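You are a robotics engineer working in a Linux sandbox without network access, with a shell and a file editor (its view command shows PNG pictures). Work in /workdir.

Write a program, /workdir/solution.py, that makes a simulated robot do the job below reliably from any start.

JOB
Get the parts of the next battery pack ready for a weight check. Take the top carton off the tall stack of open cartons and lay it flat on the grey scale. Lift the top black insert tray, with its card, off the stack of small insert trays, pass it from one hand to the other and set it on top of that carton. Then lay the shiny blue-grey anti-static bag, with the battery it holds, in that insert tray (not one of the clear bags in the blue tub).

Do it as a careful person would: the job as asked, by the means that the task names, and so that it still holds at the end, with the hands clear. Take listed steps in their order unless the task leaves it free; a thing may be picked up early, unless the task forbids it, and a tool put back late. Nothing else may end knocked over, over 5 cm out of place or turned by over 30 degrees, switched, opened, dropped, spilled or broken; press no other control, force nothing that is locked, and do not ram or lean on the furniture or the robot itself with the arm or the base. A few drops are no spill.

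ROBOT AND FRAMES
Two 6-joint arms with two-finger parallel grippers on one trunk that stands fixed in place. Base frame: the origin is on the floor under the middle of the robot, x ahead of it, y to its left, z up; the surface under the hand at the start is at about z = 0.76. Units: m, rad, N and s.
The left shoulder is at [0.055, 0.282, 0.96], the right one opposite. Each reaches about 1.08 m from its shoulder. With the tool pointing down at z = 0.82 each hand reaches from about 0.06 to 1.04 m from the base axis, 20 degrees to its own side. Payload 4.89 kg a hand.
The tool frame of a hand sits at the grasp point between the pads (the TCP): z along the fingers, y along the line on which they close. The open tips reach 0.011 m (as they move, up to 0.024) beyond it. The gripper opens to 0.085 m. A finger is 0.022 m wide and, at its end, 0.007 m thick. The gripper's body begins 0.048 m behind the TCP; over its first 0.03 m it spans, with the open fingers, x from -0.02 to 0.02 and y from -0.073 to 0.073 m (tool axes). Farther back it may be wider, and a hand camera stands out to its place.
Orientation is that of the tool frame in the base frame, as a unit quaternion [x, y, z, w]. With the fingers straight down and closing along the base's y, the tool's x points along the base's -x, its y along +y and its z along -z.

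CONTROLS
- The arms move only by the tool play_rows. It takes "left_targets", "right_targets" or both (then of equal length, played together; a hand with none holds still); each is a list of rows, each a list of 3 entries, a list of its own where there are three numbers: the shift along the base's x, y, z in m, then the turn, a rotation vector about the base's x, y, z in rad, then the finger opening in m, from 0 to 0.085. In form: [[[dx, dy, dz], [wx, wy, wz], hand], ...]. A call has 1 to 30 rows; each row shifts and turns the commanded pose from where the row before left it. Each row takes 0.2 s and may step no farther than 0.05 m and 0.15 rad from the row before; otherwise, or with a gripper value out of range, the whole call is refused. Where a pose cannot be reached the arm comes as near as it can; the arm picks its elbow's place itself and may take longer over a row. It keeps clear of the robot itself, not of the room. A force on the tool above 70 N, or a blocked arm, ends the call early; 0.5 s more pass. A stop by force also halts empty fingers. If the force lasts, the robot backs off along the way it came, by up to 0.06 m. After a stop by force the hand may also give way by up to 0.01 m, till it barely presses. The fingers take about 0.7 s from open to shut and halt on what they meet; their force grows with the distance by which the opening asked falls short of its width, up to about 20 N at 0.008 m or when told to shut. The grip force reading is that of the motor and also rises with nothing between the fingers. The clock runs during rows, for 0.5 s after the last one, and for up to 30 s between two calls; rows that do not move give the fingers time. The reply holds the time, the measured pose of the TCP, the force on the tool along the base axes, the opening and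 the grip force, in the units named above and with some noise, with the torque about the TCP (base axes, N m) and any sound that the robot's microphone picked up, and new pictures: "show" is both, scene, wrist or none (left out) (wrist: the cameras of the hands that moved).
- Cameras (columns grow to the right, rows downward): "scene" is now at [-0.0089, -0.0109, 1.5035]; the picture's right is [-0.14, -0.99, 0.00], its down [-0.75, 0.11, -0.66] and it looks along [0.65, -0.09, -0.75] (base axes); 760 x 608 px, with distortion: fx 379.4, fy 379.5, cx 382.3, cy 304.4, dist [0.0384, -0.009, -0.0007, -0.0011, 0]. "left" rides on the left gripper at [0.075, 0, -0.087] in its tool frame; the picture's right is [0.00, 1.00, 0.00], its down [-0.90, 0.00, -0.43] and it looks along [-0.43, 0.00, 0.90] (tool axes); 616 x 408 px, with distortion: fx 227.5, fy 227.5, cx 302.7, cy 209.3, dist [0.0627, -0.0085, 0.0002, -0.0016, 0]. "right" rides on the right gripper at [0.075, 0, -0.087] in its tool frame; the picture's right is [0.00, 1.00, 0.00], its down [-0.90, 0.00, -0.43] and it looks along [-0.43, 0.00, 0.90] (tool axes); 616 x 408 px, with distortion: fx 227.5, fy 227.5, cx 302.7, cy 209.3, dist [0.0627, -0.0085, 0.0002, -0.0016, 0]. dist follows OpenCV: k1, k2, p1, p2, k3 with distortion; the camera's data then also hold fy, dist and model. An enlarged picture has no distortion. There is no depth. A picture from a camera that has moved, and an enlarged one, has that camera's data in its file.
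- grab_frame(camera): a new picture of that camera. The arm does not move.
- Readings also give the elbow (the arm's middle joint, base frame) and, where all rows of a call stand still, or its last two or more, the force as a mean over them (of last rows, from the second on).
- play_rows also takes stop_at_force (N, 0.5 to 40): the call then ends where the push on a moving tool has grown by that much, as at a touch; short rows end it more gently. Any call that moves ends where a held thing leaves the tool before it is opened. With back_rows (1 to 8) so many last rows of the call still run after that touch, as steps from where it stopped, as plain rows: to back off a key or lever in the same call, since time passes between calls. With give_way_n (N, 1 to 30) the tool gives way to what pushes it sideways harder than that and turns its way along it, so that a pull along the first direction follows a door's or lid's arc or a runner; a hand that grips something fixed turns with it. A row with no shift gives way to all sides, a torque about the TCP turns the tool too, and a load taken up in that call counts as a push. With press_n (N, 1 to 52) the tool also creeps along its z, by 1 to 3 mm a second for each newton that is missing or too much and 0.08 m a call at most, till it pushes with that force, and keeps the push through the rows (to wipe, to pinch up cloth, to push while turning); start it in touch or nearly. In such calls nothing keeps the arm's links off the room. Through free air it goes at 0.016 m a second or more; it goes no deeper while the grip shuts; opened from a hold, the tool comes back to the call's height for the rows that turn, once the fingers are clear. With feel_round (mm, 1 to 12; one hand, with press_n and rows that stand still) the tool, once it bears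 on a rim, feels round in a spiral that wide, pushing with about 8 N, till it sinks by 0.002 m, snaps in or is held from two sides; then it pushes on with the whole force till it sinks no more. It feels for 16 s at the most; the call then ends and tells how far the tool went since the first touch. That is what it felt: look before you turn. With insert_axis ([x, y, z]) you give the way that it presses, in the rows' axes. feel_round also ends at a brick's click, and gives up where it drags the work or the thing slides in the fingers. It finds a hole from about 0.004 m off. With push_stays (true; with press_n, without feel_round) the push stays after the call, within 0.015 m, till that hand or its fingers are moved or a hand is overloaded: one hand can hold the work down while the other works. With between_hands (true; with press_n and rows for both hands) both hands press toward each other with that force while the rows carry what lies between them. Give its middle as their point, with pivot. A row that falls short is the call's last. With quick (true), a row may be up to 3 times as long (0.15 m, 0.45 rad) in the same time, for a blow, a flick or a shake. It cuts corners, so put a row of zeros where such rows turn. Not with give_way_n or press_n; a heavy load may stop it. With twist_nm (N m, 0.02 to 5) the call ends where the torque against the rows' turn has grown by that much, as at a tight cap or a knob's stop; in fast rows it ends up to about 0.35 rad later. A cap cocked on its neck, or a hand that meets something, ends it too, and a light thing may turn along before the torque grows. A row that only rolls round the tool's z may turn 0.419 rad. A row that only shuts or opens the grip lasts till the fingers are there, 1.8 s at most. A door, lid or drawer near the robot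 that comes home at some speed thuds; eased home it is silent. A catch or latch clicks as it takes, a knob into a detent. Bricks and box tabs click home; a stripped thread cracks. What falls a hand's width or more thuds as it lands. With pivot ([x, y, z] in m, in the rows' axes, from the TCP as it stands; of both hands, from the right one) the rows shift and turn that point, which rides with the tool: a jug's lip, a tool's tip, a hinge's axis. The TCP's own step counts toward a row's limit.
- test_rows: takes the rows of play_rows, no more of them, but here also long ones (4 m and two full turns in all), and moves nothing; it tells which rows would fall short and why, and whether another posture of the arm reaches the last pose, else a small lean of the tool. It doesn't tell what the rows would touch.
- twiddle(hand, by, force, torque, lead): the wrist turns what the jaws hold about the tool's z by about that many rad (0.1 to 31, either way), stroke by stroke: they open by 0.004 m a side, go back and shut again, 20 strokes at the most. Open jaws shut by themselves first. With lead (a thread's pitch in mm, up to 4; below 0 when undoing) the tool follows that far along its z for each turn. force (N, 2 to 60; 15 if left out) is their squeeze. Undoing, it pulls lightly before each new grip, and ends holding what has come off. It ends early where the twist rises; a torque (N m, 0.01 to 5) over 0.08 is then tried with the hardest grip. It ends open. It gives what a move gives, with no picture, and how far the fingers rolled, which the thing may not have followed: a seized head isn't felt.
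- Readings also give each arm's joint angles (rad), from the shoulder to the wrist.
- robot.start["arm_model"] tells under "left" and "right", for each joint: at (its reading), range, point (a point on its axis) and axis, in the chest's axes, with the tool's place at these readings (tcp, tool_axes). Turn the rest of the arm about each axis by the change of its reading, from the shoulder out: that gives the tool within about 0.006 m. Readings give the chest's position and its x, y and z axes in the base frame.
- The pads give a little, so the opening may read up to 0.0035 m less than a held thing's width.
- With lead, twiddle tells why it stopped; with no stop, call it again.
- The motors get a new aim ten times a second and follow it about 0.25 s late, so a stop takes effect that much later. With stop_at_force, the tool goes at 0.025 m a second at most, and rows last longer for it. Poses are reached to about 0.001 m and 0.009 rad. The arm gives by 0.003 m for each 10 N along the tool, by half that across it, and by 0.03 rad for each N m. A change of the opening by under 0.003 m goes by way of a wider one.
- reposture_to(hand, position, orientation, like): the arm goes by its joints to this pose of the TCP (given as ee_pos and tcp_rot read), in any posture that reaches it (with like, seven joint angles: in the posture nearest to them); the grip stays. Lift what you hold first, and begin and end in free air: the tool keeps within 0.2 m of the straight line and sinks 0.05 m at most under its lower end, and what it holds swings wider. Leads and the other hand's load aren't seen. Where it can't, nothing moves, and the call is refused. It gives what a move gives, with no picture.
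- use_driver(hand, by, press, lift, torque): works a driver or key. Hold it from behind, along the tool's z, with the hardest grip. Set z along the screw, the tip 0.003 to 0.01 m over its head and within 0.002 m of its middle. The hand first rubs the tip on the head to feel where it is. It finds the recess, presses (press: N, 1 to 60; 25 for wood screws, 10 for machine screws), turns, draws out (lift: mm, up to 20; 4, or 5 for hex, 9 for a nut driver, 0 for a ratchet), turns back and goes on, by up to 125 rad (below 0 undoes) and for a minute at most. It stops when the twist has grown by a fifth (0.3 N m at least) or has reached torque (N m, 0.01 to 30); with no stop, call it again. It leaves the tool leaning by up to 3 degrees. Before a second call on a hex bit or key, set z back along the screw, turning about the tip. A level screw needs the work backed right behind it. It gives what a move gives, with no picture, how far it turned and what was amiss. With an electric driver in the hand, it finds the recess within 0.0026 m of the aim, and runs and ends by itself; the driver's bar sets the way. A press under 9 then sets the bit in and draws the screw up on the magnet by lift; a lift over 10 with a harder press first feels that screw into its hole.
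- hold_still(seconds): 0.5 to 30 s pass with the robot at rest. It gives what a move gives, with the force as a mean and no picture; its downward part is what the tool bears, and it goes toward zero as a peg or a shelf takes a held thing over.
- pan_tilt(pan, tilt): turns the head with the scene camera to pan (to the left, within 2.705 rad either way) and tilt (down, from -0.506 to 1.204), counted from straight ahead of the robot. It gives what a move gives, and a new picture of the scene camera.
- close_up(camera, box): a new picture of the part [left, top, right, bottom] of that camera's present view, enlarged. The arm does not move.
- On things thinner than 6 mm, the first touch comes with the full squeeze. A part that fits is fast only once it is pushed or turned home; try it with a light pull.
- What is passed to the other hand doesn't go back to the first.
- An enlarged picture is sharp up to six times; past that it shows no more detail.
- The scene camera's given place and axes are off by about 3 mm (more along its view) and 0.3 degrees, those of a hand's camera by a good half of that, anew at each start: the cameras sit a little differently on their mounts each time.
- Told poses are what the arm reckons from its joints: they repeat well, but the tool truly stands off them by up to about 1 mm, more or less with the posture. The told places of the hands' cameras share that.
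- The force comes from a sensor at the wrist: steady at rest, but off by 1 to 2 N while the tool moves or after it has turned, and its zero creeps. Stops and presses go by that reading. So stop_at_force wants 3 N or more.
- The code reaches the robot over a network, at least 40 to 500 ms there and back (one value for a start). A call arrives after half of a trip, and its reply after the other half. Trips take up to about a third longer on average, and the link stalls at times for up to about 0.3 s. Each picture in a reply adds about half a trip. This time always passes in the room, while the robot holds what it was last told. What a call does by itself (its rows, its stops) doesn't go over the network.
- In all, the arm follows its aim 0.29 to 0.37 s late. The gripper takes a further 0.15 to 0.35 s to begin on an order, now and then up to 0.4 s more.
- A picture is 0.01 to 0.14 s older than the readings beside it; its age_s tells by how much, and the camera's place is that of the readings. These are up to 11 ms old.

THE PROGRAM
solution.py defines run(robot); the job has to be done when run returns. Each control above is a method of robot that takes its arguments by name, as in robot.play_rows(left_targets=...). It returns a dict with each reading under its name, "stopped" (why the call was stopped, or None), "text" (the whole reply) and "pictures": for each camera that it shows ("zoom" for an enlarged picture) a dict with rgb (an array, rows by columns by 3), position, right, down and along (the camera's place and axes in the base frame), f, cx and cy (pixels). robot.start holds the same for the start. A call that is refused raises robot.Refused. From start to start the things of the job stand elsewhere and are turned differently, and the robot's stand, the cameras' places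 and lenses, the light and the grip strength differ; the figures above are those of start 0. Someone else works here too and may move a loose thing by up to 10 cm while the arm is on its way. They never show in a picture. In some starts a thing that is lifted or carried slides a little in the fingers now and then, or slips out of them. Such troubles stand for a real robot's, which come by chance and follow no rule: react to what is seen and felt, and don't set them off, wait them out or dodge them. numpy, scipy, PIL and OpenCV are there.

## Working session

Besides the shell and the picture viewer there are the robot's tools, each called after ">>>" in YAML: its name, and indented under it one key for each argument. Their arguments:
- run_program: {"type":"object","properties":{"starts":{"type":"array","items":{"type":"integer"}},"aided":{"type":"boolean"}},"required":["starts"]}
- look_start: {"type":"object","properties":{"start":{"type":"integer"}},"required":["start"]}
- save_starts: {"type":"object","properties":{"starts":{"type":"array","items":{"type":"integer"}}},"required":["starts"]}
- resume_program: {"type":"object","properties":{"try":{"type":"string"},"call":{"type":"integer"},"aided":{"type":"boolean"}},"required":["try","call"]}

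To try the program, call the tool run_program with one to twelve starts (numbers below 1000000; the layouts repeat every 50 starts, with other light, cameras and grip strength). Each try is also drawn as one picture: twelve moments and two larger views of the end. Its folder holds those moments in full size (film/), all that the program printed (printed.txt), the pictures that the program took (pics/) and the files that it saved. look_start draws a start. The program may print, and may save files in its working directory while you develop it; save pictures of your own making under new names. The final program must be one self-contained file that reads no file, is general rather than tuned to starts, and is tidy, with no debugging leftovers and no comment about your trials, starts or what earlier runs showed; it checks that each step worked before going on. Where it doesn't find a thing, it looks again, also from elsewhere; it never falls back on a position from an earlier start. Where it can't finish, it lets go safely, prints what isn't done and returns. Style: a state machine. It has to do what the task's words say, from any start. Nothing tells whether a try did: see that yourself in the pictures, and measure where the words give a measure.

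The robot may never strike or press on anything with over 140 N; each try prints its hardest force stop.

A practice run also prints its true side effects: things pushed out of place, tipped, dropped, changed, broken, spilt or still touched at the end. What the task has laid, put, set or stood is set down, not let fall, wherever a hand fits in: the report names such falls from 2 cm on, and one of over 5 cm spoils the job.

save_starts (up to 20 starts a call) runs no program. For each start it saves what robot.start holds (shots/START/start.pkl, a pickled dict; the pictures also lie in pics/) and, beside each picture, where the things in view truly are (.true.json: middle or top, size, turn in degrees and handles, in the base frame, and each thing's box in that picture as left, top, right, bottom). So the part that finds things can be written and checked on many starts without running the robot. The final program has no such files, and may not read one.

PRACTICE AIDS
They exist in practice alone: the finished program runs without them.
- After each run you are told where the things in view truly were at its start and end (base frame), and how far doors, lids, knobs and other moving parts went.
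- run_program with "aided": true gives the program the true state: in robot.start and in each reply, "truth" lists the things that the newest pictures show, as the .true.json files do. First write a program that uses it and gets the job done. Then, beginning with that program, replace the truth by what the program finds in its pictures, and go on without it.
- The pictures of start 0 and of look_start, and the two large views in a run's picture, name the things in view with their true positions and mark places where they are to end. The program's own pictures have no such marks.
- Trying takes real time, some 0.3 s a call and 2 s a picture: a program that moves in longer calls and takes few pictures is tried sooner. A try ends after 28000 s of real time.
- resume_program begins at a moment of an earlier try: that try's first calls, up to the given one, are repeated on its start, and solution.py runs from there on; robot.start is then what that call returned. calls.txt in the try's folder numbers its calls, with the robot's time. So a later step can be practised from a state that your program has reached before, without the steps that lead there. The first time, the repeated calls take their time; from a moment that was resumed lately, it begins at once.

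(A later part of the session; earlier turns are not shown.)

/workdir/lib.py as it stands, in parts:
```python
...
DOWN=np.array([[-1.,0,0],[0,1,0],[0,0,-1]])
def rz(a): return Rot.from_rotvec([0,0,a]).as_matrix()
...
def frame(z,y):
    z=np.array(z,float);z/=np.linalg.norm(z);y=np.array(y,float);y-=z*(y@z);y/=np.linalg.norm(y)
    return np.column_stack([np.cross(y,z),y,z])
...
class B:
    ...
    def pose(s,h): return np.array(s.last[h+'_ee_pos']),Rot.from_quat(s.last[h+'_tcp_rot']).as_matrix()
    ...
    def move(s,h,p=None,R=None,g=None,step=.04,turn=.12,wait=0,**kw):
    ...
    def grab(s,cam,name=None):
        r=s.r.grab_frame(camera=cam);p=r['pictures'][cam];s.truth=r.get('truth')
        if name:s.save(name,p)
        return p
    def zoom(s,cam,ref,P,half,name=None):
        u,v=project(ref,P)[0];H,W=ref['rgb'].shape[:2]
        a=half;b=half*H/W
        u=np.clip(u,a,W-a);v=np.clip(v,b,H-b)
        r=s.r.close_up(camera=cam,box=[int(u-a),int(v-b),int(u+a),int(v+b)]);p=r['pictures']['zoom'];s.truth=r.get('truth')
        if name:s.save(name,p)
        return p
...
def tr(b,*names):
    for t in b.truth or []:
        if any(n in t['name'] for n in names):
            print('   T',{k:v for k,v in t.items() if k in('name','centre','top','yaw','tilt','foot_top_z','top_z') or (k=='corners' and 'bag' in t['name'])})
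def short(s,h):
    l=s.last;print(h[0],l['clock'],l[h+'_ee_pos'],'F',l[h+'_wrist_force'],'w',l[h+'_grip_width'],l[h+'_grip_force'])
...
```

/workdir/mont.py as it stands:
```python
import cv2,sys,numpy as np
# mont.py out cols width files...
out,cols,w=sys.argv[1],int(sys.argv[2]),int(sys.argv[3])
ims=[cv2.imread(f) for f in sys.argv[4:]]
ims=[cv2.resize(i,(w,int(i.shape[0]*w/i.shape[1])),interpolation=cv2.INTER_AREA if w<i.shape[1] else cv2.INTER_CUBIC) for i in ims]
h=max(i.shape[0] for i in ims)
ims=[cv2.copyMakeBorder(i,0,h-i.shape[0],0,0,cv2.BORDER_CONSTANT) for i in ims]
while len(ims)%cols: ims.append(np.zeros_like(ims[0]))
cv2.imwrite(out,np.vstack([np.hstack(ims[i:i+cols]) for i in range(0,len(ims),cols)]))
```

>>> resume_program:
  try: "004_start0"
  call: 30
  aided: true

```text
start 0: the program ran to its end; ended at 105 s after 46 calls; force stops 0; side effects: none; picture: runs/005_start0/film.png
truly, at the start (base frame, m): battery carton middle [0.76, 0.302, 0.954], turned -90.0 degrees; check scale middle [0.391, -0.257, 0.769], turned 29.0 degrees; insert tray middle [0.877, -0.107, 0.807], turned -94.0 degrees; front filled anti-static bag middle [0.716, 0.031, 0.764]; insert top [0.877, -0.105, 0.803], turned -94.0 degrees; check scale tare button middle [0.467, -0.286, 0.779], slid to -0.0 (shut 0.0, open 0.002); phone battery middle [0.762, -0.389, 0.821], turned 142.0 degrees; phone battery middle [0.79, -0.37, 0.825], turned -134.0 degrees; short battery middle [0.799, -0.354, 0.821], turned -126.0 degrees; adhesive strip middle [0.741, -0.142, 0.762], its own corners [[0.714, -0.126, 0.762], [0.712, -0.156, 0.762], [0.768, -0.158, 0.762], [0.769, -0.128, 0.762]], 100% lying open; phone battery middle [0.763, -0.39, 0.816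], turned 145.0 degrees; short battery middle [0.801, -0.355, 0.816], turned -126.0 degrees; phone battery middle [0.763, -0.391, 0.812], turned 146.0 degrees; battery carton middle [0.79, 0.325, 0.934], turned -88.0 degrees; short battery middle [0.795, -0.353, 0.807], turned -120.0 degrees; insert tray middle [0.753, -0.115, 0.767], turned -98.0 degrees
truly, at the end (base frame, m): battery carton middle [0.372, -0.263, 0.788], turned -152.0 degrees; check scale middle [0.391, -0.257, 0.769], turned 29.0 degrees; insert tray middle [0.876, -0.108, 0.807], turned -94.0 degrees; front filled anti-static bag middle [0.714, 0.028, 0.765]; insert top [0.876, -0.106, 0.803], turned -94.0 degrees; adhesive strip middle [0.764, -0.05, 0.762], its own corners [[0.739, -0.03, 0.762], [0.734, -0.06, 0.762], [0.79, -0.069, 0.762], [0.794, -0.039, 0.762]], 100% lying open; adhesive strip middle [0.745, -0.063, 0.763], its own corners [[0.717, -0.078, 0.762], [0.743, -0.094, 0.762], [0.772, -0.047, 0.763], [0.747, -0.031, 0.763]], 100% lying open; warranty card middle [0.752, -0.074, 0.763], its own corners [[0.789, -0.043, 0.763], [0.726, -0.033, 0.763], [0.715, -0.105, 0.762], [0.778, -0.114, 0.762]], 100% lying open; insert tray middle [0.756, -0.117, 0.767], turned -96.0 degrees; warranty card middle [0.883, -0.102, 0.803], its own corners [[0.917, -0.067, 0.803], [0.853, -0.065, 0.803], [0.85, -0.137, 0.803], [0.914, -0.139, 0.803]], 100% lying open; insert tray middle [0.873, -0.108, 0.78], turned -94.0 degrees; insert tray middle [0.876, -0.108, 0.794], turned -95.0 degrees; insert tray middle [0.872, -0.11, 0.767], turned -95.0 degrees; battery carton middle [0.785, 0.309, 0.913], turned -90.0 degrees; battery carton middle [0.792, 0.324, 0.872], turned -101.0 degrees;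 battery carton middle [0.788, 0.33, 0.852], turned -105.0 degrees
truly, parts that move: check scale tare button slides from 0 (shut) to 2 (open) mm: -0 at the start, -0 to -0 on the way, -0 at the end; dust flap turns from 0 (shut) to 150 (open) degrees: 77.2 at the start, 77.2 to 77.2 on the way, 77.2 at the end; carton lid turns from 0 (shut) to 175 (open) degrees: 81.9 at the start, 81.9 to 82 on the way, 82 at the end; tuck tongue turns from -20 (shut) to 90 (open) degrees: 75.4 at the start, 75.4 to 75.4 on the way, 75.4 at the end; dust flap turns from 0 (shut) to 150 (open) degrees: 87.1 at the start, 87.1 to 87.1 on the way, 87.1 at the end; dust flap turns from 0 (shut) to 150 (open) degrees: 77.2 at the start, 77.2 to 89.3 on the way, 89.3 at the end; dust flap turns from 0 (shut) to 150 (open) degrees: 77.3 at the start, 77.3 to 77.3 on the way, 77.3 at the end; dust flap turns from 0 (shut) to 150 (open) degrees: 89.3 at the start, 89.3 to 89.3 on the way, 89.3 at the end
7 [0.3037, -0.2316, 0.8295] F [1.4, -1.1, 1.5] w 0.024 0.1
l 78.3 [0.3032, -0.2316, 0.8993] F [1.4, -0.9, 1.2] w 0.024 0.1
l 82.0 [0.4502, 0.2998, 1.0493] F [1.6, -1.4, 1.3] w 0.024 0.0
   T {'name': 'battery carton', 'centre': [0.372, -0.263, 0.788], 'yaw': -152.0, 'tilt': 0, 'foot_top_z': [0.778, 0.798]}
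   T {'name': 'insert tray', 'centre': [0.876, -0.108, 0.807], 'yaw': -94.0, 'tilt': 0, 'foot_top_z': [0.8, 0.814]}
   T {'name': 'insert', 'top': [0.876, -0.106, 0.803], 'yaw': -94.0}
   T {'name': 'warranty card', 'centre': [0.56, -0.48, 0.76], 'top_z': 0.76}
   T {'name': 'battery carton', 'centre': [0.79, 0.325, 0.933], 'yaw': -88.0, 'tilt': 0, 'foot_top_z': [0.923, 0.944]}
r 86.4 [0.717, 0.031, 0.8593] F [-0.3, -0.2, -0.2] w 0.0848 0.1
r 88.3 [0.7184, 0.031, 0.7779] F [-0.7, 0.1, 4.4] w 0.086 1.3
r 89.9 [0.719, 0.0306, 0.7806] F [-0.6, -1.5, 11.0] w 0.078 4.9
   T {'name': 'front filled anti-static bag', 'centre': [0.716, 0.031, 0.764], 'corners': [[0.784, 0.0, 0.763], [0.776, 0.075, 0.761], [0.652, 0.062, 0.762], [0.66, -0.013, 0.762]], 'top_z': 0.77}
r 92.2 [0.7201, 0.0305, 0.7825] F [-2.0, -3.9, 14.3] w 0.072 6.5
   T {'name': 'front filled anti-static bag', 'centre': [0.716, 0.031, 0.764], 'corners': [[0.784, 0.0, 0.763], [0.776, 0.075, 0.761], [0.652, 0.062, 0.762], [0.66, -0.013, 0.762]], 'top_z': 0.77}
r 94.6 [0.7205, 0.0303, 0.7855] F [0.2, -3.6, 17.6] w 0.0632 6.0
   T {'name': 'front filled anti-static bag', 'centre': [0.716, 0.031, 0.763], 'corners': [[0.784, 0.0, 0.763], [0.776, 0.075, 0.762], [0.652, 0.062, 0.761], [0.66, -0.014, 0.761]], 'top_z': 0.769}
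r 100.7 [0.7201, 0.0326, 0.7819] F [-1.2, 1.3, 10.9] w 0.052 2.3
   T {'name': 'front filled anti-static bag', 'centre': [0.716, 0.031, 0.763], 'corners': [[0.783, 0.0, 0.767], [0.776, 0.075, 0.764], [0.652, 0.062, 0.761], [0.66, -0.013, 0.762]], 'top_z': 0.771}
r 103.1 [0.7198, 0.033, 0.7836] F [0.1, 3.2, 14.4] w 0.042 5.3
   T {'name': 'front filled anti-static bag', 'centre': [0.716, 0.03, 0.764], 'corners': [[0.782, 0.0, 0.767], [0.774, 0.074, 0.767], [0.653, 0.061, 0.769], [0.66, -0.014, 0.763]], 'top_z': 0.773}
STOP stopped in row 4 (right hand): the held thing left the tool; the commanded pose is now the measured one
r 104.5 [0.7177, 0.0298, 0.8012] F [-0.4, 0.1, -1.1] w 0.0392 0.1
   T {'name': 'front filled anti-static bag', 'centre': [0.714, 0.028, 0.765], 'corners': [[0.781, -0.002, 0.767], [0.773, 0.073, 0.767], [0.652, 0.059, 0.77], [0.659, -0.016, 0.764]], 'top_z': 0.776}
```

```bash
cd /workdir/runs/005_start0 && head -24 printed.txt | grep -v "   T" | cut -c1-200 && python3 ../../mont.py ../../v/m.png 3 616 r1.png r2.png r3.png s1.png r5_60.png r5_40.png
```

```text
l 39.7 [0.4, 0.1001, 1.0501] F [0.5, 2.4, -3.4] w 0.0852 0.0
repost [ 0.08 -0.07  0.    1.88  1.81  1.57 -1.49]
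l 43.1 [0.5004, 0.2507, 1.0498] F [1.8, -1.7, 2.0] w 0.0852 0.1
x [-0.06975647 -0.99756405 -0.        ]
r 46.6 [0.6009, -0.2493, 1.051] F [-3.6, -3.0, -6.5] w 0.024 0.1
r 48.9 [0.8268, -0.164, 0.8991] F [-3.4, -2.6, -6.0] w 0.024 0.0
r 50.7 [0.828, -0.1636, 0.8292] F [-3.7, -2.7, -6.2] w 0.024 0.0
r 52.7 [0.828, -0.1635, 0.8293] F [-3.6, -2.8, -6.7] w 0.0052 17.6
STOP stopped in row 6 (right hand): the held thing left the tool; the commanded pose is now the measured one
r 55.1 [0.8275, -0.1635, 0.8801] F [-3.3, -2.8, -7.3] w 0.0 15.7
```

View /workdir/v/m.png

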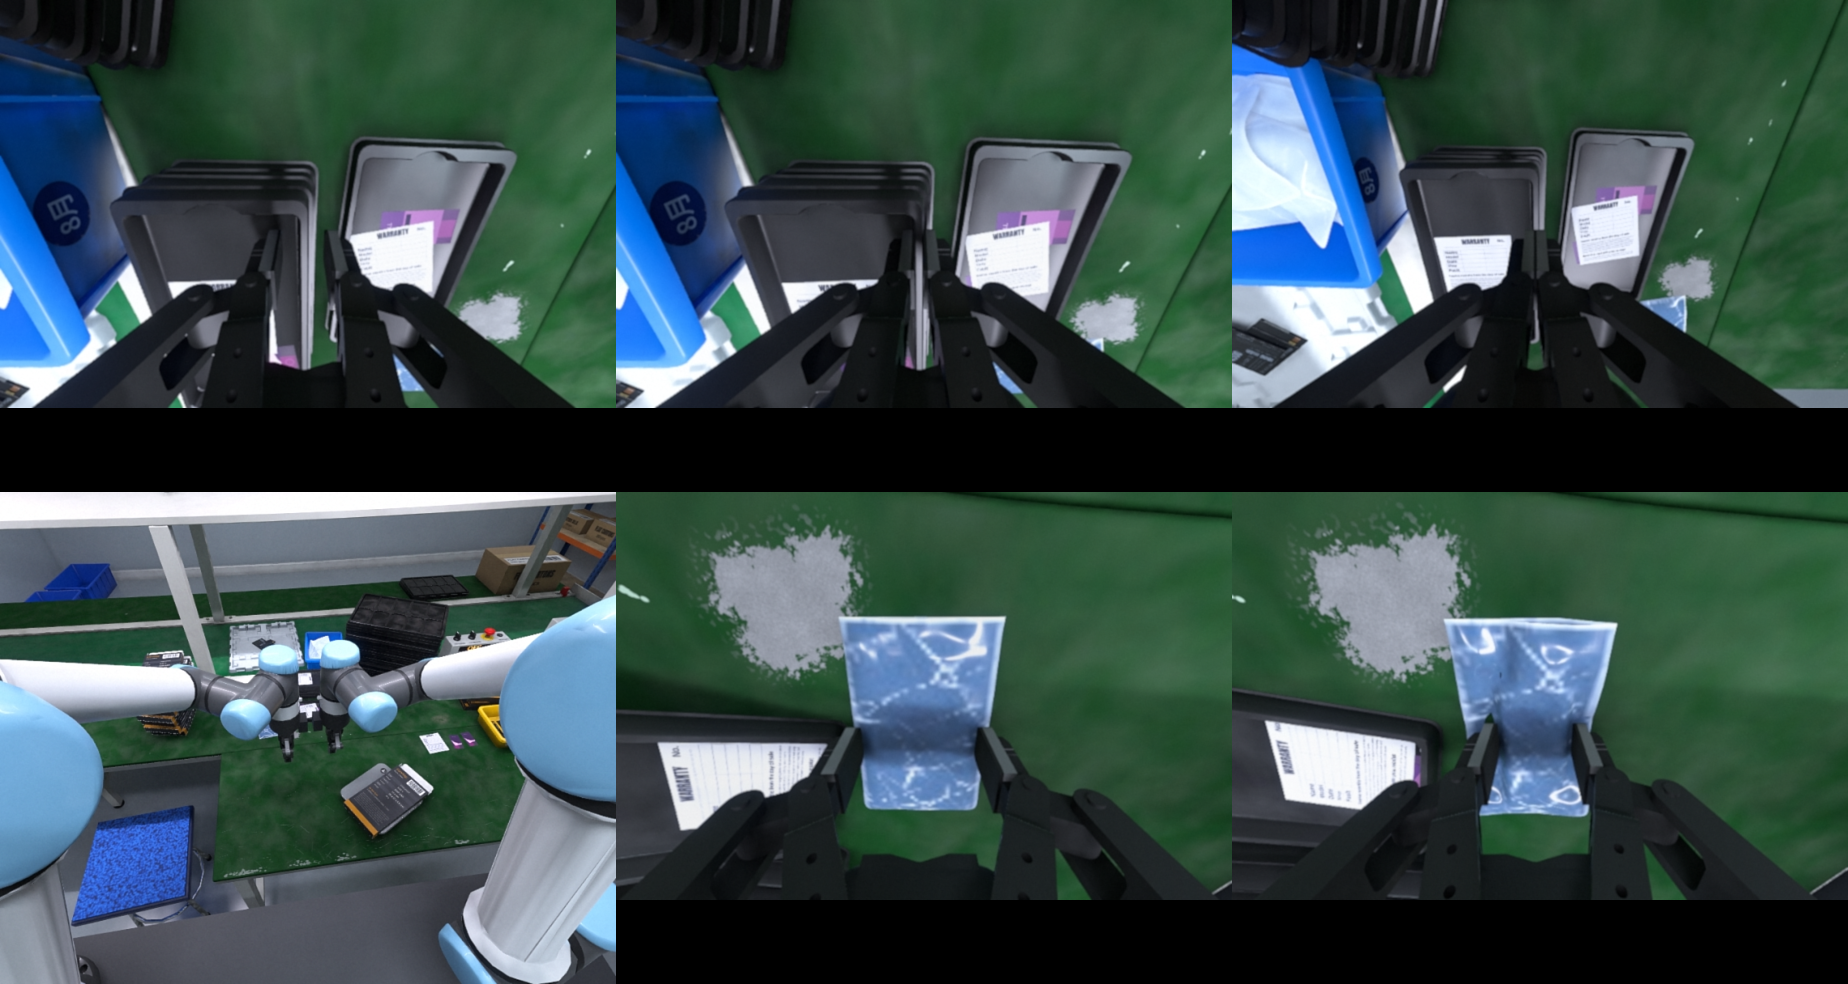

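```bash
cd /workdir && cat > e4.py <<'E'
def run(robot):
    b=B(robot)
    sc=robot.start['pictures']['scene']
    b.move('left',[.45,.4,1.15])
    for g in (0,.02,.04,.06,.075,.085):
        b.move('right',[.55,-.1,.795],DOWN,g=g,wait=3)
        f0=b.last['right_wrist_force'][2]
        b.last=robot.play_rows(right_targets=[[[0,0,-.001],[0,0,0],g]]*28,stop_at_force=4)
        b.last=robot.hold_still(seconds=.5)
        print('g',g,b.last['right_ee_pos'][2],round(b.last['right_wrist_force'][2]-f0,1),b.last['right_grip_width'])
        b.move('right',[.55,-.1,.80],DOWN)
    yaw=np.radians(-94);C=np.array([.877,-.107,0]);a=np.array([np.cos(yaw),np.sin(yaw),0]);n=np.array([-a[1],a[0],0])
    R=frame([0,0,-1],-n)
    G=C+a*.06-n*.0458
    b.move('right',[.6,-.15,.95],R,g=.024)
    b.move('right',G+[0,0,.86],R)
    b.move('right',G+[0,0,.838],R)
    f0=b.last['right_wrist_force'][2]
    b.last=robot.play_rows(right_targets=[[[0,0,-.001],[0,0,0],.024]]*20,stop_at_force=3)
    b.last=robot.hold_still(seconds=.5)
    print('tray floor',b.last['right_ee_pos'][2],round(b.last['right_wrist_force'][2]-f0,1))
    b.move('right',b.pose('right')[0]+[0,0,.002])
    b.move('right',g=0,wait=2)
    for i in range(6):
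        b.move('right',b.pose('right')[0]+[0,0,.006],step=.003)
        b.zoom('scene',sc,G+[0,0,.82],50,'s%d'%i)
        print([(t['centre'],t['yaw'],t['tilt']) for t in b.truth if t['name']=='insert tray'][:1])
B.rep=lambda s,h:None if s.open[h]>0 or s.last[h+'_ee_pos'][0]<.7 else short(s,h)
E
cat lib.py e4.py > solution.py
```

```text
(no output)
```

>>> run_program:
  starts: [0]
  aided: true

```text
start 0: the program ran to its end; ended at 72 s after 44 calls; force stops 0; side effects: insert is still touched; picture: runs/006_start0/film.png
truly, at the start (base frame, m): battery carton middle [0.76, 0.302, 0.954], turned -90.0 degrees; check scale middle [0.391, -0.257, 0.769], turned 29.0 degrees; insert tray middle [0.877, -0.107, 0.807], turned -94.0 degrees; front filled anti-static bag middle [0.716, 0.031, 0.764]; insert top [0.877, -0.105, 0.803], turned -94.0 degrees; check scale tare button middle [0.467, -0.286, 0.779], slid to -0.0 (shut 0.0, open 0.002); phone battery middle [0.762, -0.389, 0.821], turned 142.0 degrees; phone battery middle [0.79, -0.37, 0.825], turned -134.0 degrees; short battery middle [0.799, -0.354, 0.821], turned -126.0 degrees; adhesive strip middle [0.741, -0.142, 0.762], its own corners [[0.714, -0.126, 0.762], [0.712, -0.156, 0.762], [0.768, -0.158, 0.762], [0.769, -0.128, 0.762]], 100% lying open; phone battery middle [0.763, -0.39, 0.816], turned 145.0 degrees; short battery middle [0.801, -0.355, 0.816], turned -126.0 degrees; phone battery middle [0.763, -0.391, 0.812], turned 146.0 degrees; battery carton middle [0.79, 0.325, 0.934], turned -88.0 degrees; short battery middle [0.795, -0.353, 0.807], turned -120.0 degrees; insert tray middle [0.753, -0.115, 0.767], turned -98.0 degrees
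truly, at the end (base frame, m): battery carton middle [0.76, 0.302, 0.954], turned -90.0 degrees; check scale middle [0.391, -0.257, 0.769], turned 29.0 degrees; insert tray middle [0.877, -0.106, 0.839], turned -94.0 degrees; front filled anti-static bag middle [0.716, 0.031, 0.764]; insert top [0.877, -0.105, 0.834], turned -94.0 degrees; adhesive strip middle [0.87, -0.164, 0.789], its own corners [[0.845, -0.144, 0.789], [0.84, -0.174, 0.789], [0.895, -0.184, 0.789], [0.9, -0.155, 0.789]], 100% lying open; warranty card middle [0.882, -0.1, 0.834], its own corners [[0.915, -0.065, 0.832], [0.851, -0.064, 0.833], [0.849, -0.136, 0.836], [0.913, -0.137, 0.836]], 100% lying open; insert tray middle [0.876, -0.108, 0.794], turned -95.0 degrees; insert tray middle [0.874, -0.108, 0.78], turned -94.0 degrees; warranty card middle [0.883, -0.102, 0.789], its own corners [[0.914, -0.065, 0.79], [0.85, -0.066, 0.79], [0.852, -0.138, 0.789], [0.916, -0.137, 0.789]], 100% lying open; insert tray middle [0.873, -0.11, 0.767], turned -95.0 degrees; adhesive strip middle [0.866, -0.053, 0.832], its own corners [[0.837, -0.04, 0.831], [0.84, -0.07, 0.833], [0.895, -0.066, 0.832], [0.893, -0.036, 0.831]], 100% lying open; insert tray middle [0.753, -0.115, 0.767], turned -98.0 degrees; adhesive strip middle [0.741, -0.142, 0.762], its own corners [[0.714, -0.126, 0.762], [0.712, -0.156, 0.762], [0.768, -0.158, 0.762], [0.769, -0.128, 0.762]], 100% lying open; warranty card middle [0.756, -0.108, 0.763], its own corners [[0.783, -0.068, 0.763], [0.72, -0.076, 0.763], [0.73, -0.148, 0.763], [0.793, -0.139, 0.763]], 100% lying open; adhesive strip middle [0.869, -0.055, 0.789], its own corners [[0.84, -0.042, 0.789], [0.842, -0.072, 0.789], [0.898, -0.068, 0.789], [0.895, -0.038, 0.789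]], 100% lying open
truly, parts that move: check scale tare button slides from 0 (shut) to 2 (open) mm: -0 at the start, -0 to -0 on the way, -0 at the end
g 0 0.7841 1.4 0.0
g 0.02 0.7844 0.0 0.02
g 0.04 0.7828 0.2 0.04
g 0.06 0.7791 1.0 0.06
g 0.075 0.7749 -1.0 0.0752
g 0.085 0.7713 0.2 0.0848
tray floor 0.8269 7.3
r 63.6 [0.8271, -0.163, 0.8289] F [0.2, 0.2, -0.4] w 0.0048 17.7
r 64.9 [0.827, -0.1629, 0.8349] F [-0.3, 0.1, -0.5] w 0.0048 17.7
[([0.876, -0.106, 0.813], -94.0, 0)]
r 66.3 [0.827, -0.1632, 0.8409] F [0.1, 0.5, -0.3] w 0.0048 17.8
[([0.876, -0.106, 0.815], -94.0, 3)]
r 67.8 [0.827, -0.1631, 0.8467] F [0.9, 0.6, -1.6] w 0.0048 17.9
[([0.876, -0.106, 0.821], -94.0, 3)]
r 69.3 [0.8269, -0.1632, 0.8522] F [-0.4, 0.3, -0.6] w 0.0048 17.3
[([0.876, -0.106, 0.827], -94.0, 3)]
r 70.7 [0.8279, -0.1633, 0.8586] F [0.8, 0.4, -1.2] w 0.0048 17.6
[([0.877, -0.107, 0.833], -94.0, 3)]
r 72.1 [0.8273, -0.1631, 0.8644] F [0.1, 0.8, 0.2] w 0.0048 17.3
[([0.877, -0.106, 0.839], -94.0, 3)]
```

```bash
cd /workdir && cat >> lib.py <<'E'
def reach(g): return np.interp(g,[0,.02,.04,.06,.075,.085],[.0245,.0244,.0228,.0193,.0149,.0113])
def find(b,name):
    return [t for t in b.truth if t['name']==name or (name=='bag' and 'filled' in t['name'])]
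E
cat > e5.py <<'E'
B.rep=lambda s,h:None
def run(robot):
    b=B(robot)
    sc=robot.start['pictures']['scene'];b.truth=robot.start['truth']
    b.move('left',[.45,.4,1.15])
    for k,(g0,press) in enumerate([(.066,.001),(.08,.001),(.056,.001),(.066,-.001)]):
        t=find(b,'bag')[0];c=np.array(t['corners']);C=c.mean(0)*[1,1,0]
        e=max([c[0]-c[3],c[0]-c[1]],key=np.linalg.norm);e=e*np.sign(e[0]);head=np.arctan2(e[1],e[0])
        a=np.array([np.cos(head),np.sin(head),0]);n=np.array([-a[1],a[0],0]);R=frame([0,0,-1],n)
        b.move('right',C+[0,0,.83],R,g=g0,wait=1)
        b.move('right',C+[0,0,.76+reach(g0)-press],R,step=.012)
        print('--',g0,press);short(b,'right')
        gs=list(np.arange(g0-.004,.02,-.004))+[0,0,0]
        zs=[reach(g0)]*2+[reach(max(g,.04)) for g in gs]
        b.last=robot.play_rows(right_targets=[[[0,0,zs[i+1]-zs[i]],[0,0,0],g] for i,g in enumerate(gs)]);b.open['right']=0
        short(b,'right');b.grab('right','g%d'%k)
        b.move('right',C+[0,0,.84],R,step=.01);short(b,'right')
        D=np.array([.6,.05-.03*k,0])
        b.move('right',D+[0,0,.84],DOWN);short(b,'right')
        b.zoom('scene',sc,D+[0,0,.82],50,'h%d'%k);tr(b,'bag')
        b.move('right',D+[0,0,.786],DOWN,step=.01)
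        b.move('right',g=.06,wait=2)
        b.move('right',D+[0,0,.86],DOWN,step=.015)
        b.grab('right','e%d'%k);tr(b,'bag')
E
cat lib.py e5.py > solution.py
```

```text
(no output)
```

>>> run_program:
  starts: [1,2]
  aided: true

```text
start 1: the program ran to its end; ended at 73 s after 45 calls; force stops 0; side effects: bagged battery was pushed out of place; picture: runs/007_start1/film.png
truly, at the start (base frame, m): battery carton middle [0.76, 0.302, 0.954], turned -90.0 degrees; check scale middle [0.387, -0.06, 0.769], turned 171.0 degrees; insert tray middle [0.877, -0.107, 0.807], turned -94.0 degrees; front filled anti-static bag middle [0.716, 0.031, 0.764]; insert top [0.877, -0.105, 0.803], turned -94.0 degrees; battery carton middle [0.79, 0.325, 0.934], turned -88.0 degrees; battery carton middle [0.785, 0.309, 0.913], turned -90.0 degrees; battery carton middle [0.788, 0.321, 0.893], turned -97.0 degrees; battery carton middle [0.792, 0.325, 0.872], turned -101.0 degrees; battery carton middle [0.787, 0.33, 0.852], turned -105.0 degrees; tuck tongue middle [0.884, 0.302, 0.95], turned to 75.4 degrees (shut -20.0, open 90.0); battery carton middle [0.814, 0.337, 0.831], turned -106.0 degrees; battery carton middle [0.811, 0.339, 0.811], turned -105.0 degrees; tuck tongue middle [0.914, 0.329, 0.928], turned to 78.8 degrees (shut -20.0, open 90.0); battery carton middle [0.8, 0.334, 0.791], turned -104.0 degrees; battery carton middle [0.809, 0.33, 0.77], turned -100.0 degrees
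truly, at the end (base frame, m): battery carton middle [0.76, 0.302, 0.954], turned -90.0 degrees; check scale middle [0.387, -0.06, 0.769], turned 171.0 degrees; insert tray middle [0.877, -0.107, 0.807], turned -94.0 degrees; front filled anti-static bag middle [0.598, -0.04, 0.77]; insert top [0.877, -0.105, 0.803], turned -94.0 degrees; phone battery middle [0.602, -0.041, 0.765], turned -179.0 degrees; adhesive strip middle [0.762, -0.088, 0.762], its own corners [[0.732, -0.078, 0.762], [0.737, -0.108, 0.762], [0.792, -0.098, 0.762], [0.787, -0.068, 0.762]], 100% lying open; warranty card middle [0.757, -0.108, 0.763], its own corners [[0.783, -0.067, 0.763], [0.72, -0.076, 0.763], [0.73, -0.148, 0.763], [0.793, -0.139, 0.763]], 100% lying open; insert tray middle [0.753, -0.114, 0.767], turned -97.0 degrees; adhesive strip middle [0.741, -0.142, 0.762], its own corners [[0.714, -0.126, 0.762], [0.712, -0.156, 0.762], [0.768, -0.158, 0.762], [0.77, -0.128, 0.762]], 100% lying open; check scale tare button middle [0.345, 0.01, 0.779], slid to -0.0 (shut 0.0, open 0.002); adhesive strip middle [0.869, -0.055, 0.803], its own corners [[0.84, -0.041, 0.803], [0.842, -0.071, 0.803], [0.897, -0.068, 0.803], [0.895, -0.038, 0.803]], 100% lying open; insert tray middle [0.876, -0.108, 0.794], turned -95.0 degrees; insert tray middle [0.874, -0.108, 0.78], turned -94.0 degrees; warranty card middle [0.885, -0.102, 0.803], its own corners [[0.919, -0.067, 0.803], [0.855, -0.064, 0.803], [0.851, -0.136, 0.803], [0.915, -0.139, 0.803]], 100% lying open; insert tray middle [0.873, -0.11, 0.767], turned -95.0 degrees
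truly, parts that move: tuck tongue turns from -20 (shut) to 90 (open) degrees: 75.4 at the start, 75.4 to 75.4 on the way, 75.4 at the end; tuck tongue turns from -20 (shut) to 90 (open) degrees: 78.8 at the start, 78.8 to 78.8 on the way, 78.8 at the end; check scale tare button slides from 0 (shut) to 2 (open) mm: -0 at the start, -0 to -0 on the way, -0 at the end
14.8 [0.5992, 0.0494, 0.8404] F [0.1, -0.6, -0.8] w 0.0368 25.4
   T {'name': 'front filled anti-static bag', 'centre': [0.598, 0.049, 0.822], 'corners': [[0.658, 0.012, 0.825], [0.658, 0.087, 0.822], [0.541, 0.085, 0.829], [0.541, 0.01, 0.824]], 'top_z': 0.837}
   T {'name': 'front filled anti-static bag', 'centre': [0.599, 0.049, 0.767], 'corners': [[0.66, 0.013, 0.77], [0.659, 0.088, 0.766], [0.541, 0.085, 0.774], [0.542, 0.011, 0.771]], 'top_z': 0.782}
-- 0.08 0.001
r 23.9 [0.6008, 0.0492, 0.773] F [-0.9, -0.8, 3.7] w 0.0804 0.8
r 28.6 [0.6015, 0.0497, 0.7833] F [-0.3, -0.7, 4.9] w 0.0372 23.2
r 30.8 [0.5994, 0.0487, 0.8377] F [0.2, -0.2, -0.9] w 0.0372 23.0
r 31.8 [0.6004, 0.0201, 0.8398] F [-0.3, -0.3, -0.6] w 0.0372 23.4
   T {'name': 'front filled anti-static bag', 'centre': [0.597, 0.022, 0.826], 'corners': [[0.656, -0.012, 0.824], [0.65, 0.063, 0.824], [0.545, 0.057, 0.832], [0.543, -0.018, 0.825]], 'top_z': 0.848}
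   T {'name': 'front filled anti-static bag', 'centre': [0.597, 0.02, 0.77], 'corners': [[0.656, -0.014, 0.768], [0.653, 0.061, 0.768], [0.543, 0.056, 0.777], [0.542, -0.019, 0.769]], 'top_z': 0.789}
-- 0.056 0.001
r 41.6 [0.5996, 0.0214, 0.78] F [0.1, 0.3, 3.3] w 0.056 0.1
r 46.5 [0.5985, 0.0216, 0.7829] F [0.1, -0.6, 2.6] w 0.0372 25.3
r 48.6 [0.5987, 0.0205, 0.8385] F [0.1, 0.0, -1.0] w 0.0368 25.3
r 49.6 [0.6, -0.0101, 0.8399] F [0.1, -0.5, -0.6] w 0.0368 25.5
   T {'name': 'front filled anti-static bag', 'centre': [0.598, -0.009, 0.827], 'corners': [[0.656, -0.045, 0.824], [0.653, 0.031, 0.824], [0.548, 0.027, 0.835], [0.543, -0.047, 0.827]], 'top_z': 0.848}
   T {'name': 'front filled anti-static bag', 'centre': [0.599, -0.009, 0.77], 'corners': [[0.656, -0.045, 0.769], [0.655, 0.03, 0.767], [0.548, 0.027, 0.778], [0.544, -0.048, 0.771]], 'top_z': 0.791}
-- 0.066 -0.001
r 59.4 [0.601, -0.0084, 0.778] F [0.1, -0.4, 0.4] w 0.0659 0.0
r 64.3 [0.6008, -0.0087, 0.7832] F [-0.3, -0.3, -0.1] w 0.0372 24.7
r 66.5 [0.6005, -0.009, 0.8408] F [0.1, -0.5, -1.3] w 0.0372 24.6
r 67.5 [0.5998, -0.0401, 0.8399] F [-0.1, -0.3, -0.6] w 0.0372 24.6
   T {'name': 'front filled anti-static bag', 'centre': [0.598, -0.04, 0.827], 'corners': [[0.654, -0.076, 0.824], [0.654, -0.001, 0.824], [0.548, -0.004, 0.835], [0.543, -0.077, 0.827]], 'top_z': 0.848}
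   T {'name': 'front filled anti-static bag', 'centre': [0.598, -0.04, 0.77], 'corners': [[0.655, -0.076, 0.768], [0.654, -0.001, 0.767], [0.547, -0.003, 0.778], [0.542, -0.077, 0.771]], 'top_z': 0.791}

start 2: the program ran to its end; ended at 72 s after 45 calls; force stops 0; side effects: bagged battery tipped; bagged battery was pushed out of place; picture: runs/007_start2/film.png
truly, at the start (base frame, m): battery carton middle [0.76, 0.202, 0.954], turned -90.0 degrees; check scale middle [0.444, -0.386, 0.769], turned 46.0 degrees; insert tray middle [0.877, -0.207, 0.807], turned -94.0 degrees; front filled anti-static bag middle [0.716, -0.069, 0.764]; insert top [0.877, -0.205, 0.803], turned -94.0 degrees; battery carton middle [0.79, 0.225, 0.934], turned -88.0 degrees; battery carton middle [0.785, 0.209, 0.913], turned -90.0 degrees; battery carton middle [0.788, 0.22, 0.893], turned -97.0 degrees; battery carton middle [0.792, 0.224, 0.872], turned -101.0 degrees; check scale tare button middle [0.525, -0.393, 0.779], slid to -0.0 (shut 0.0, open 0.002); battery carton middle [0.787, 0.23, 0.852], turned -105.0 degrees; tuck tongue middle [0.884, 0.202, 0.95], turned to 75.4 degrees (shut -20.0, open 90.0); adhesive strip middle [0.741, -0.242, 0.762], its own corners [[0.713, -0.226, 0.762], [0.712, -0.256, 0.762], [0.768, -0.258, 0.762], [0.769, -0.228, 0.762]], 100% lying open; insert tray middle [0.753, -0.215, 0.767], turned -98.0 degrees; warranty card middle [0.756, -0.208, 0.763], its own corners [[0.783, -0.168, 0.763], [0.72, -0.176, 0.763], [0.73, -0.248, 0.763], [0.793, -0.239, 0.763]], 100% lying open; battery carton middle [0.814, 0.237, 0.831], turned -106.0 degrees
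truly, at the end (base frame, m): battery carton middle [0.76, 0.202, 0.954], turned -90.0 degrees; check scale middle [0.444, -0.386, 0.769], turned 46.0 degrees; insert tray middle [0.877, -0.207, 0.807], turned -94.0 degrees; front filled anti-static bag middle [0.598, -0.041, 0.771]; insert top [0.877, -0.205, 0.803], turned -94.0 degrees; phone battery middle [0.602, -0.041, 0.78], turned -178.0 degrees; warranty card middle [0.756, -0.208, 0.763], its own corners [[0.783, -0.168, 0.763], [0.72, -0.176, 0.763], [0.73, -0.248, 0.763], [0.793, -0.239, 0.763]], 100% lying open; insert tray middle [0.753, -0.215, 0.767], turned -98.0 degrees; adhesive strip middle [0.741, -0.242, 0.762], its own corners [[0.713, -0.226, 0.762], [0.712, -0.256, 0.762], [0.768, -0.258, 0.762], [0.769, -0.228, 0.762]], 100% lying open; adhesive strip middle [0.868, -0.155, 0.803], its own corners [[0.84, -0.142, 0.803], [0.842, -0.172, 0.803], [0.897, -0.168, 0.803], [0.895, -0.138, 0.803]], 100% lying open; battery carton middle [0.785, 0.209, 0.913], turned -90.0 degrees; battery carton middle [0.788, 0.22, 0.893], turned -97.0 degrees; battery carton middle [0.792, 0.224, 0.872], turned -101.0 degrees; battery carton middle [0.787, 0.23, 0.852], turned -105.0 degrees; insert tray middle [0.876, -0.208, 0.794], turned -95.0 degrees; warranty card middle [0.885, -0.202, 0.803], its own corners [[0.919, -0.167, 0.803], [0.855, -0.164, 0.803], [0.851, -0.236, 0.803], [0.915, -0.239, 0.803]], 100% lying open
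truly, parts that move: check scale tare button slides from 0 (shut) to 2 (open) mm: -0 at the start, -0 to -0 on the way, -0 at the end; tuck tongue turns from -20 (shut) to 90 (open) degrees: 75.4 at the start, 75.4 to 75.4 on the way, 75.4 at the end
ntre': [0.599, 0.049, 0.823], 'corners': [[0.649, 0.017, 0.823], [0.641, 0.084, 0.835], [0.554, 0.081, 0.828], [0.551, 0.015, 0.823]], 'top_z': 0.844}
   T {'name': 'front filled anti-static bag', 'centre': [0.597, 0.054, 0.77], 'corners': [[0.65, 0.085, 0.778], [0.55, 0.089, 0.774], [0.546, 0.024, 0.775], [0.646, 0.016, 0.773]], 'top_z': 0.789}
-- 0.08 0.001
r 25.6 [0.5979, 0.0534, 0.7725] F [-1.1, 0.3, 1.1] w 0.0806 0.8
r 28.8 [0.5983, 0.0555, 0.7815] F [1.2, 5.8, -0.1] w 0.0456 2.8
STOP stopped in row 3 (right hand): the held thing left the tool; the commanded pose is now the measured one
r 30.0 [0.5977, 0.053, 0.7858] F [-0.8, 0.3, 0.3] w 0.0338 1.5
r 31.1 [0.5995, 0.0204, 0.8393] F [-0.7, -0.2, -1.3] w 0.0065 26.1
   T {'name': 'front filled anti-static bag', 'centre': [0.599, 0.02, 0.823], 'corners': [[0.644, -0.013, 0.817], [0.644, 0.052, 0.837], [0.556, 0.051, 0.828], [0.56, -0.014, 0.825]], 'top_z': 0.843}
   T {'name': 'front filled anti-static bag', 'centre': [0.6, 0.021, 0.77], 'corners': [[0.648, -0.011, 0.768], [0.648, 0.056, 0.778], [0.553, 0.049, 0.778], [0.559, -0.014, 0.776]], 'top_z': 0.79}
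-- 0.056 0.001
r 40.4 [0.602, 0.0203, 0.7798] F [-1.7, -0.7, 3.2] w 0.0562 0.1
r 46.9 [0.6022, 0.0219, 0.7843] F [-1.0, 2.3, 6.3] w 0.0065 18.6
r 48.9 [0.6022, 0.0181, 0.8372] F [-0.5, 0.2, -1.3] w 0.0065 18.5
r 49.8 [0.5992, -0.0095, 0.8407] F [-0.6, -0.7, 0.0] w 0.0065 18.0
   T {'name': 'front filled anti-static bag', 'centre': [0.598, -0.011, 0.827], 'corners': [[0.643, -0.042, 0.82], [0.644, 0.022, 0.838], [0.558, 0.019, 0.837], [0.557, -0.045, 0.826]], 'top_z': 0.847}
   T {'name': 'front filled anti-static bag', 'centre': [0.599, -0.011, 0.771], 'corners': [[0.646, -0.042, 0.764], [0.646, 0.023, 0.781], [0.557, 0.018, 0.781], [0.556, -0.046, 0.772]], 'top_z': 0.79}
-- 0.066 -0.001
r 59.0 [0.6015, -0.0127, 0.7791] F [-0.6, -0.1, 0.6] w 0.0657 0.0
r 62.9 [0.6012, -0.0124, 0.7843] F [-0.9, 0.1, 0.6] w 0.0065 25.5
r 64.9 [0.6019, -0.0119, 0.8402] F [-0.9, 0.6, -0.2] w 0.0065 25.9
r 65.8 [0.5992, -0.0396, 0.8392] F [-0.9, -0.5, -0.4] w 0.0065 26.1
   T {'name': 'front filled anti-static bag', 'centre': [0.597, -0.041, 0.826], 'corners': [[0.642, -0.072, 0.819], [0.644, -0.008, 0.836], [0.558, -0.011, 0.835], [0.556, -0.075, 0.825]], 'top_z': 0.846}
   T {'name': 'front filled anti-static bag', 'centre': [0.598, -0.041, 0.771], 'corners': [[0.646, -0.072, 0.764], [0.644, -0.007, 0.781], [0.556, -0.013, 0.781], [0.556, -0.077, 0.772]], 'top_z': 0.79}
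```

```bash
cd /workdir/runs && head -5 007_start1/printed.txt | cut -c1-120; head -6 007_start2/printed.txt | cut -c1-120; python3 ../mont.py ../v/m.png 3 500 007_start1/{g0,h0,e0}.png 007_start2/{g0,h0,e0}.png
```

```text
-- 0.066 0.001
r 6.8 [0.7183, 0.0311, 0.7784] F [0.5, -0.7, 4.3] w 0.0664 1.6
r 11.2 [0.7187, 0.031, 0.7849] F [0.3, 1.3, 8.4] w 0.0368 25.9
r 13.4 [0.7174, 0.0308, 0.8362] F [0.3, -0.3, -0.8] w 0.0368 25.2
r 14.8 [0.5992, 0.0494, 0.8404] F [0.1, -0.6, -0.8] w 0.0368 25.4
-- 0.066 0.001
r 6.5 [0.7184, -0.0684, 0.7785] F [-1.2, 0.7, 3.7] w 0.0665 0.0
r 12.3 [0.7191, -0.0684, 0.7867] F [-0.6, -0.8, 9.8] w 0.0072 13.0
r 14.4 [0.7171, -0.0691, 0.8351] F [-0.8, 0.5, -0.4] w 0.0065 12.8
r 16.1 [0.6, 0.0496, 0.8399] F [-0.2, 0.0, -0.4] w 0.0065 12.2
   T {'name': 'front filled anti-static bag', 'centre': [0.599, 0.049, 0.823], 'corners': [[0.649, 0.017, 0.823], [0.641
```

View /workdir/v/m.png

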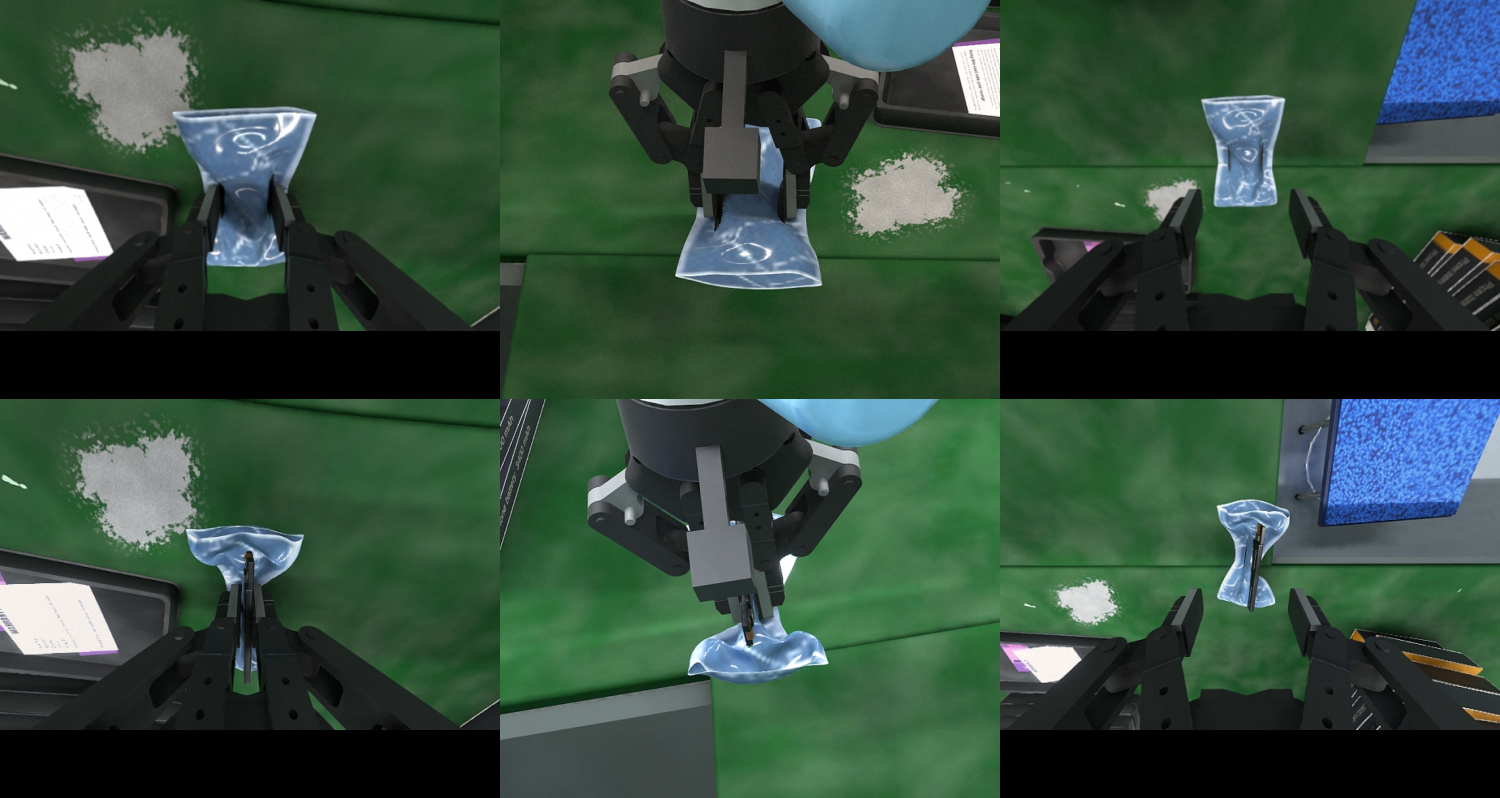

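```bash
cd /workdir && cat >> lib.py <<'E'
import builtins
def print(*a,**k):
    with open('log.txt','a') as f: builtins.print(*a,file=f)
def quiet_end(b):
    b.r.pan_tilt(pan=2.5,tilt=-.4)
E
cat > e5.py <<'E'
B.rep=lambda s,h:None
def run(robot):
    b=B(robot)
    sc=robot.start['pictures']['scene'];b.truth=robot.start['truth']
    T=max(find(b,'insert tray'),key=lambda t:t['centre'][2])
    g0,press,g1={0.4627:(.048,0.0,.033),0.5003:(.056,-.001,.033),0.4467:(.079,-.0007,.033)}[robot.start['left_ee_pos'][0]]
    b.move('left',[.2,.7,1.15])
    t=find(b,'bag')[0];c=np.array(t['corners']);C=c.mean(0)*[1,1,0]
    e=max([c[0]-c[3],c[0]-c[1]],key=np.linalg.norm);e=e*np.sign(e[0]);head=np.arctan2(e[1],e[0])
    a=np.array([np.cos(head),np.sin(head),0]);n=np.array([-a[1],a[0],0]);R=frame([0,0,-1],n)
    b.move('right',C+[0,0,.83],R,g=g0,wait=1)
    b.move('right',C+[0,0,.76+reach(g0)-press],R,step=.012)
    print('--',g0,press);short(b,'right')
    gs=list(np.arange(g0-.004,g1,-.004))+[g1]*3
    zs=[reach(g0)]*2+[reach(max(g,.04)) for g in gs]
    b.last=robot.play_rows(right_targets=[[[0,0,zs[i+1]-zs[i]],[0,0,0],g] for i,g in enumerate(gs)]);b.open['right']=g1
    short(b,'right');b.grab('right','g')
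    b.move('right',C+[0,0,.87],R,step=.01);short(b,'right')
    D=np.array(T['centre'])*[1,1,0];R=rz(np.radians(T['yaw']))@DOWN
    b.move('right',C+[0,0,.87],R);short(b,'right')
    b.zoom('scene',sc,C+[0,0,.85],45,'h');tr(b,'bag','phone')
    if D[0]>.9:D=C;z=.787
    else:z=.829
    b.move('right',D+[0,0,.87],R);short(b,'right')
    b.move('right',D+[0,0,z],R,step=.01);short(b,'right')
    b.move('right',g=.052,wait=2)
    b.move('right',D+[0,0,.88],R,step=.015)
    b.grab('right','e');tr(b,'bag','phone')
    b.move('right',[.6,-.3,1.0],DOWN)
    b.move('right',[.25,-.8,1.0],DOWN)
    b.move('right',[-.1,-.9,.9],DOWN)
    quiet_end(b)
E
cat lib.py e5.py > solution.py
```

```text
(no output)
```

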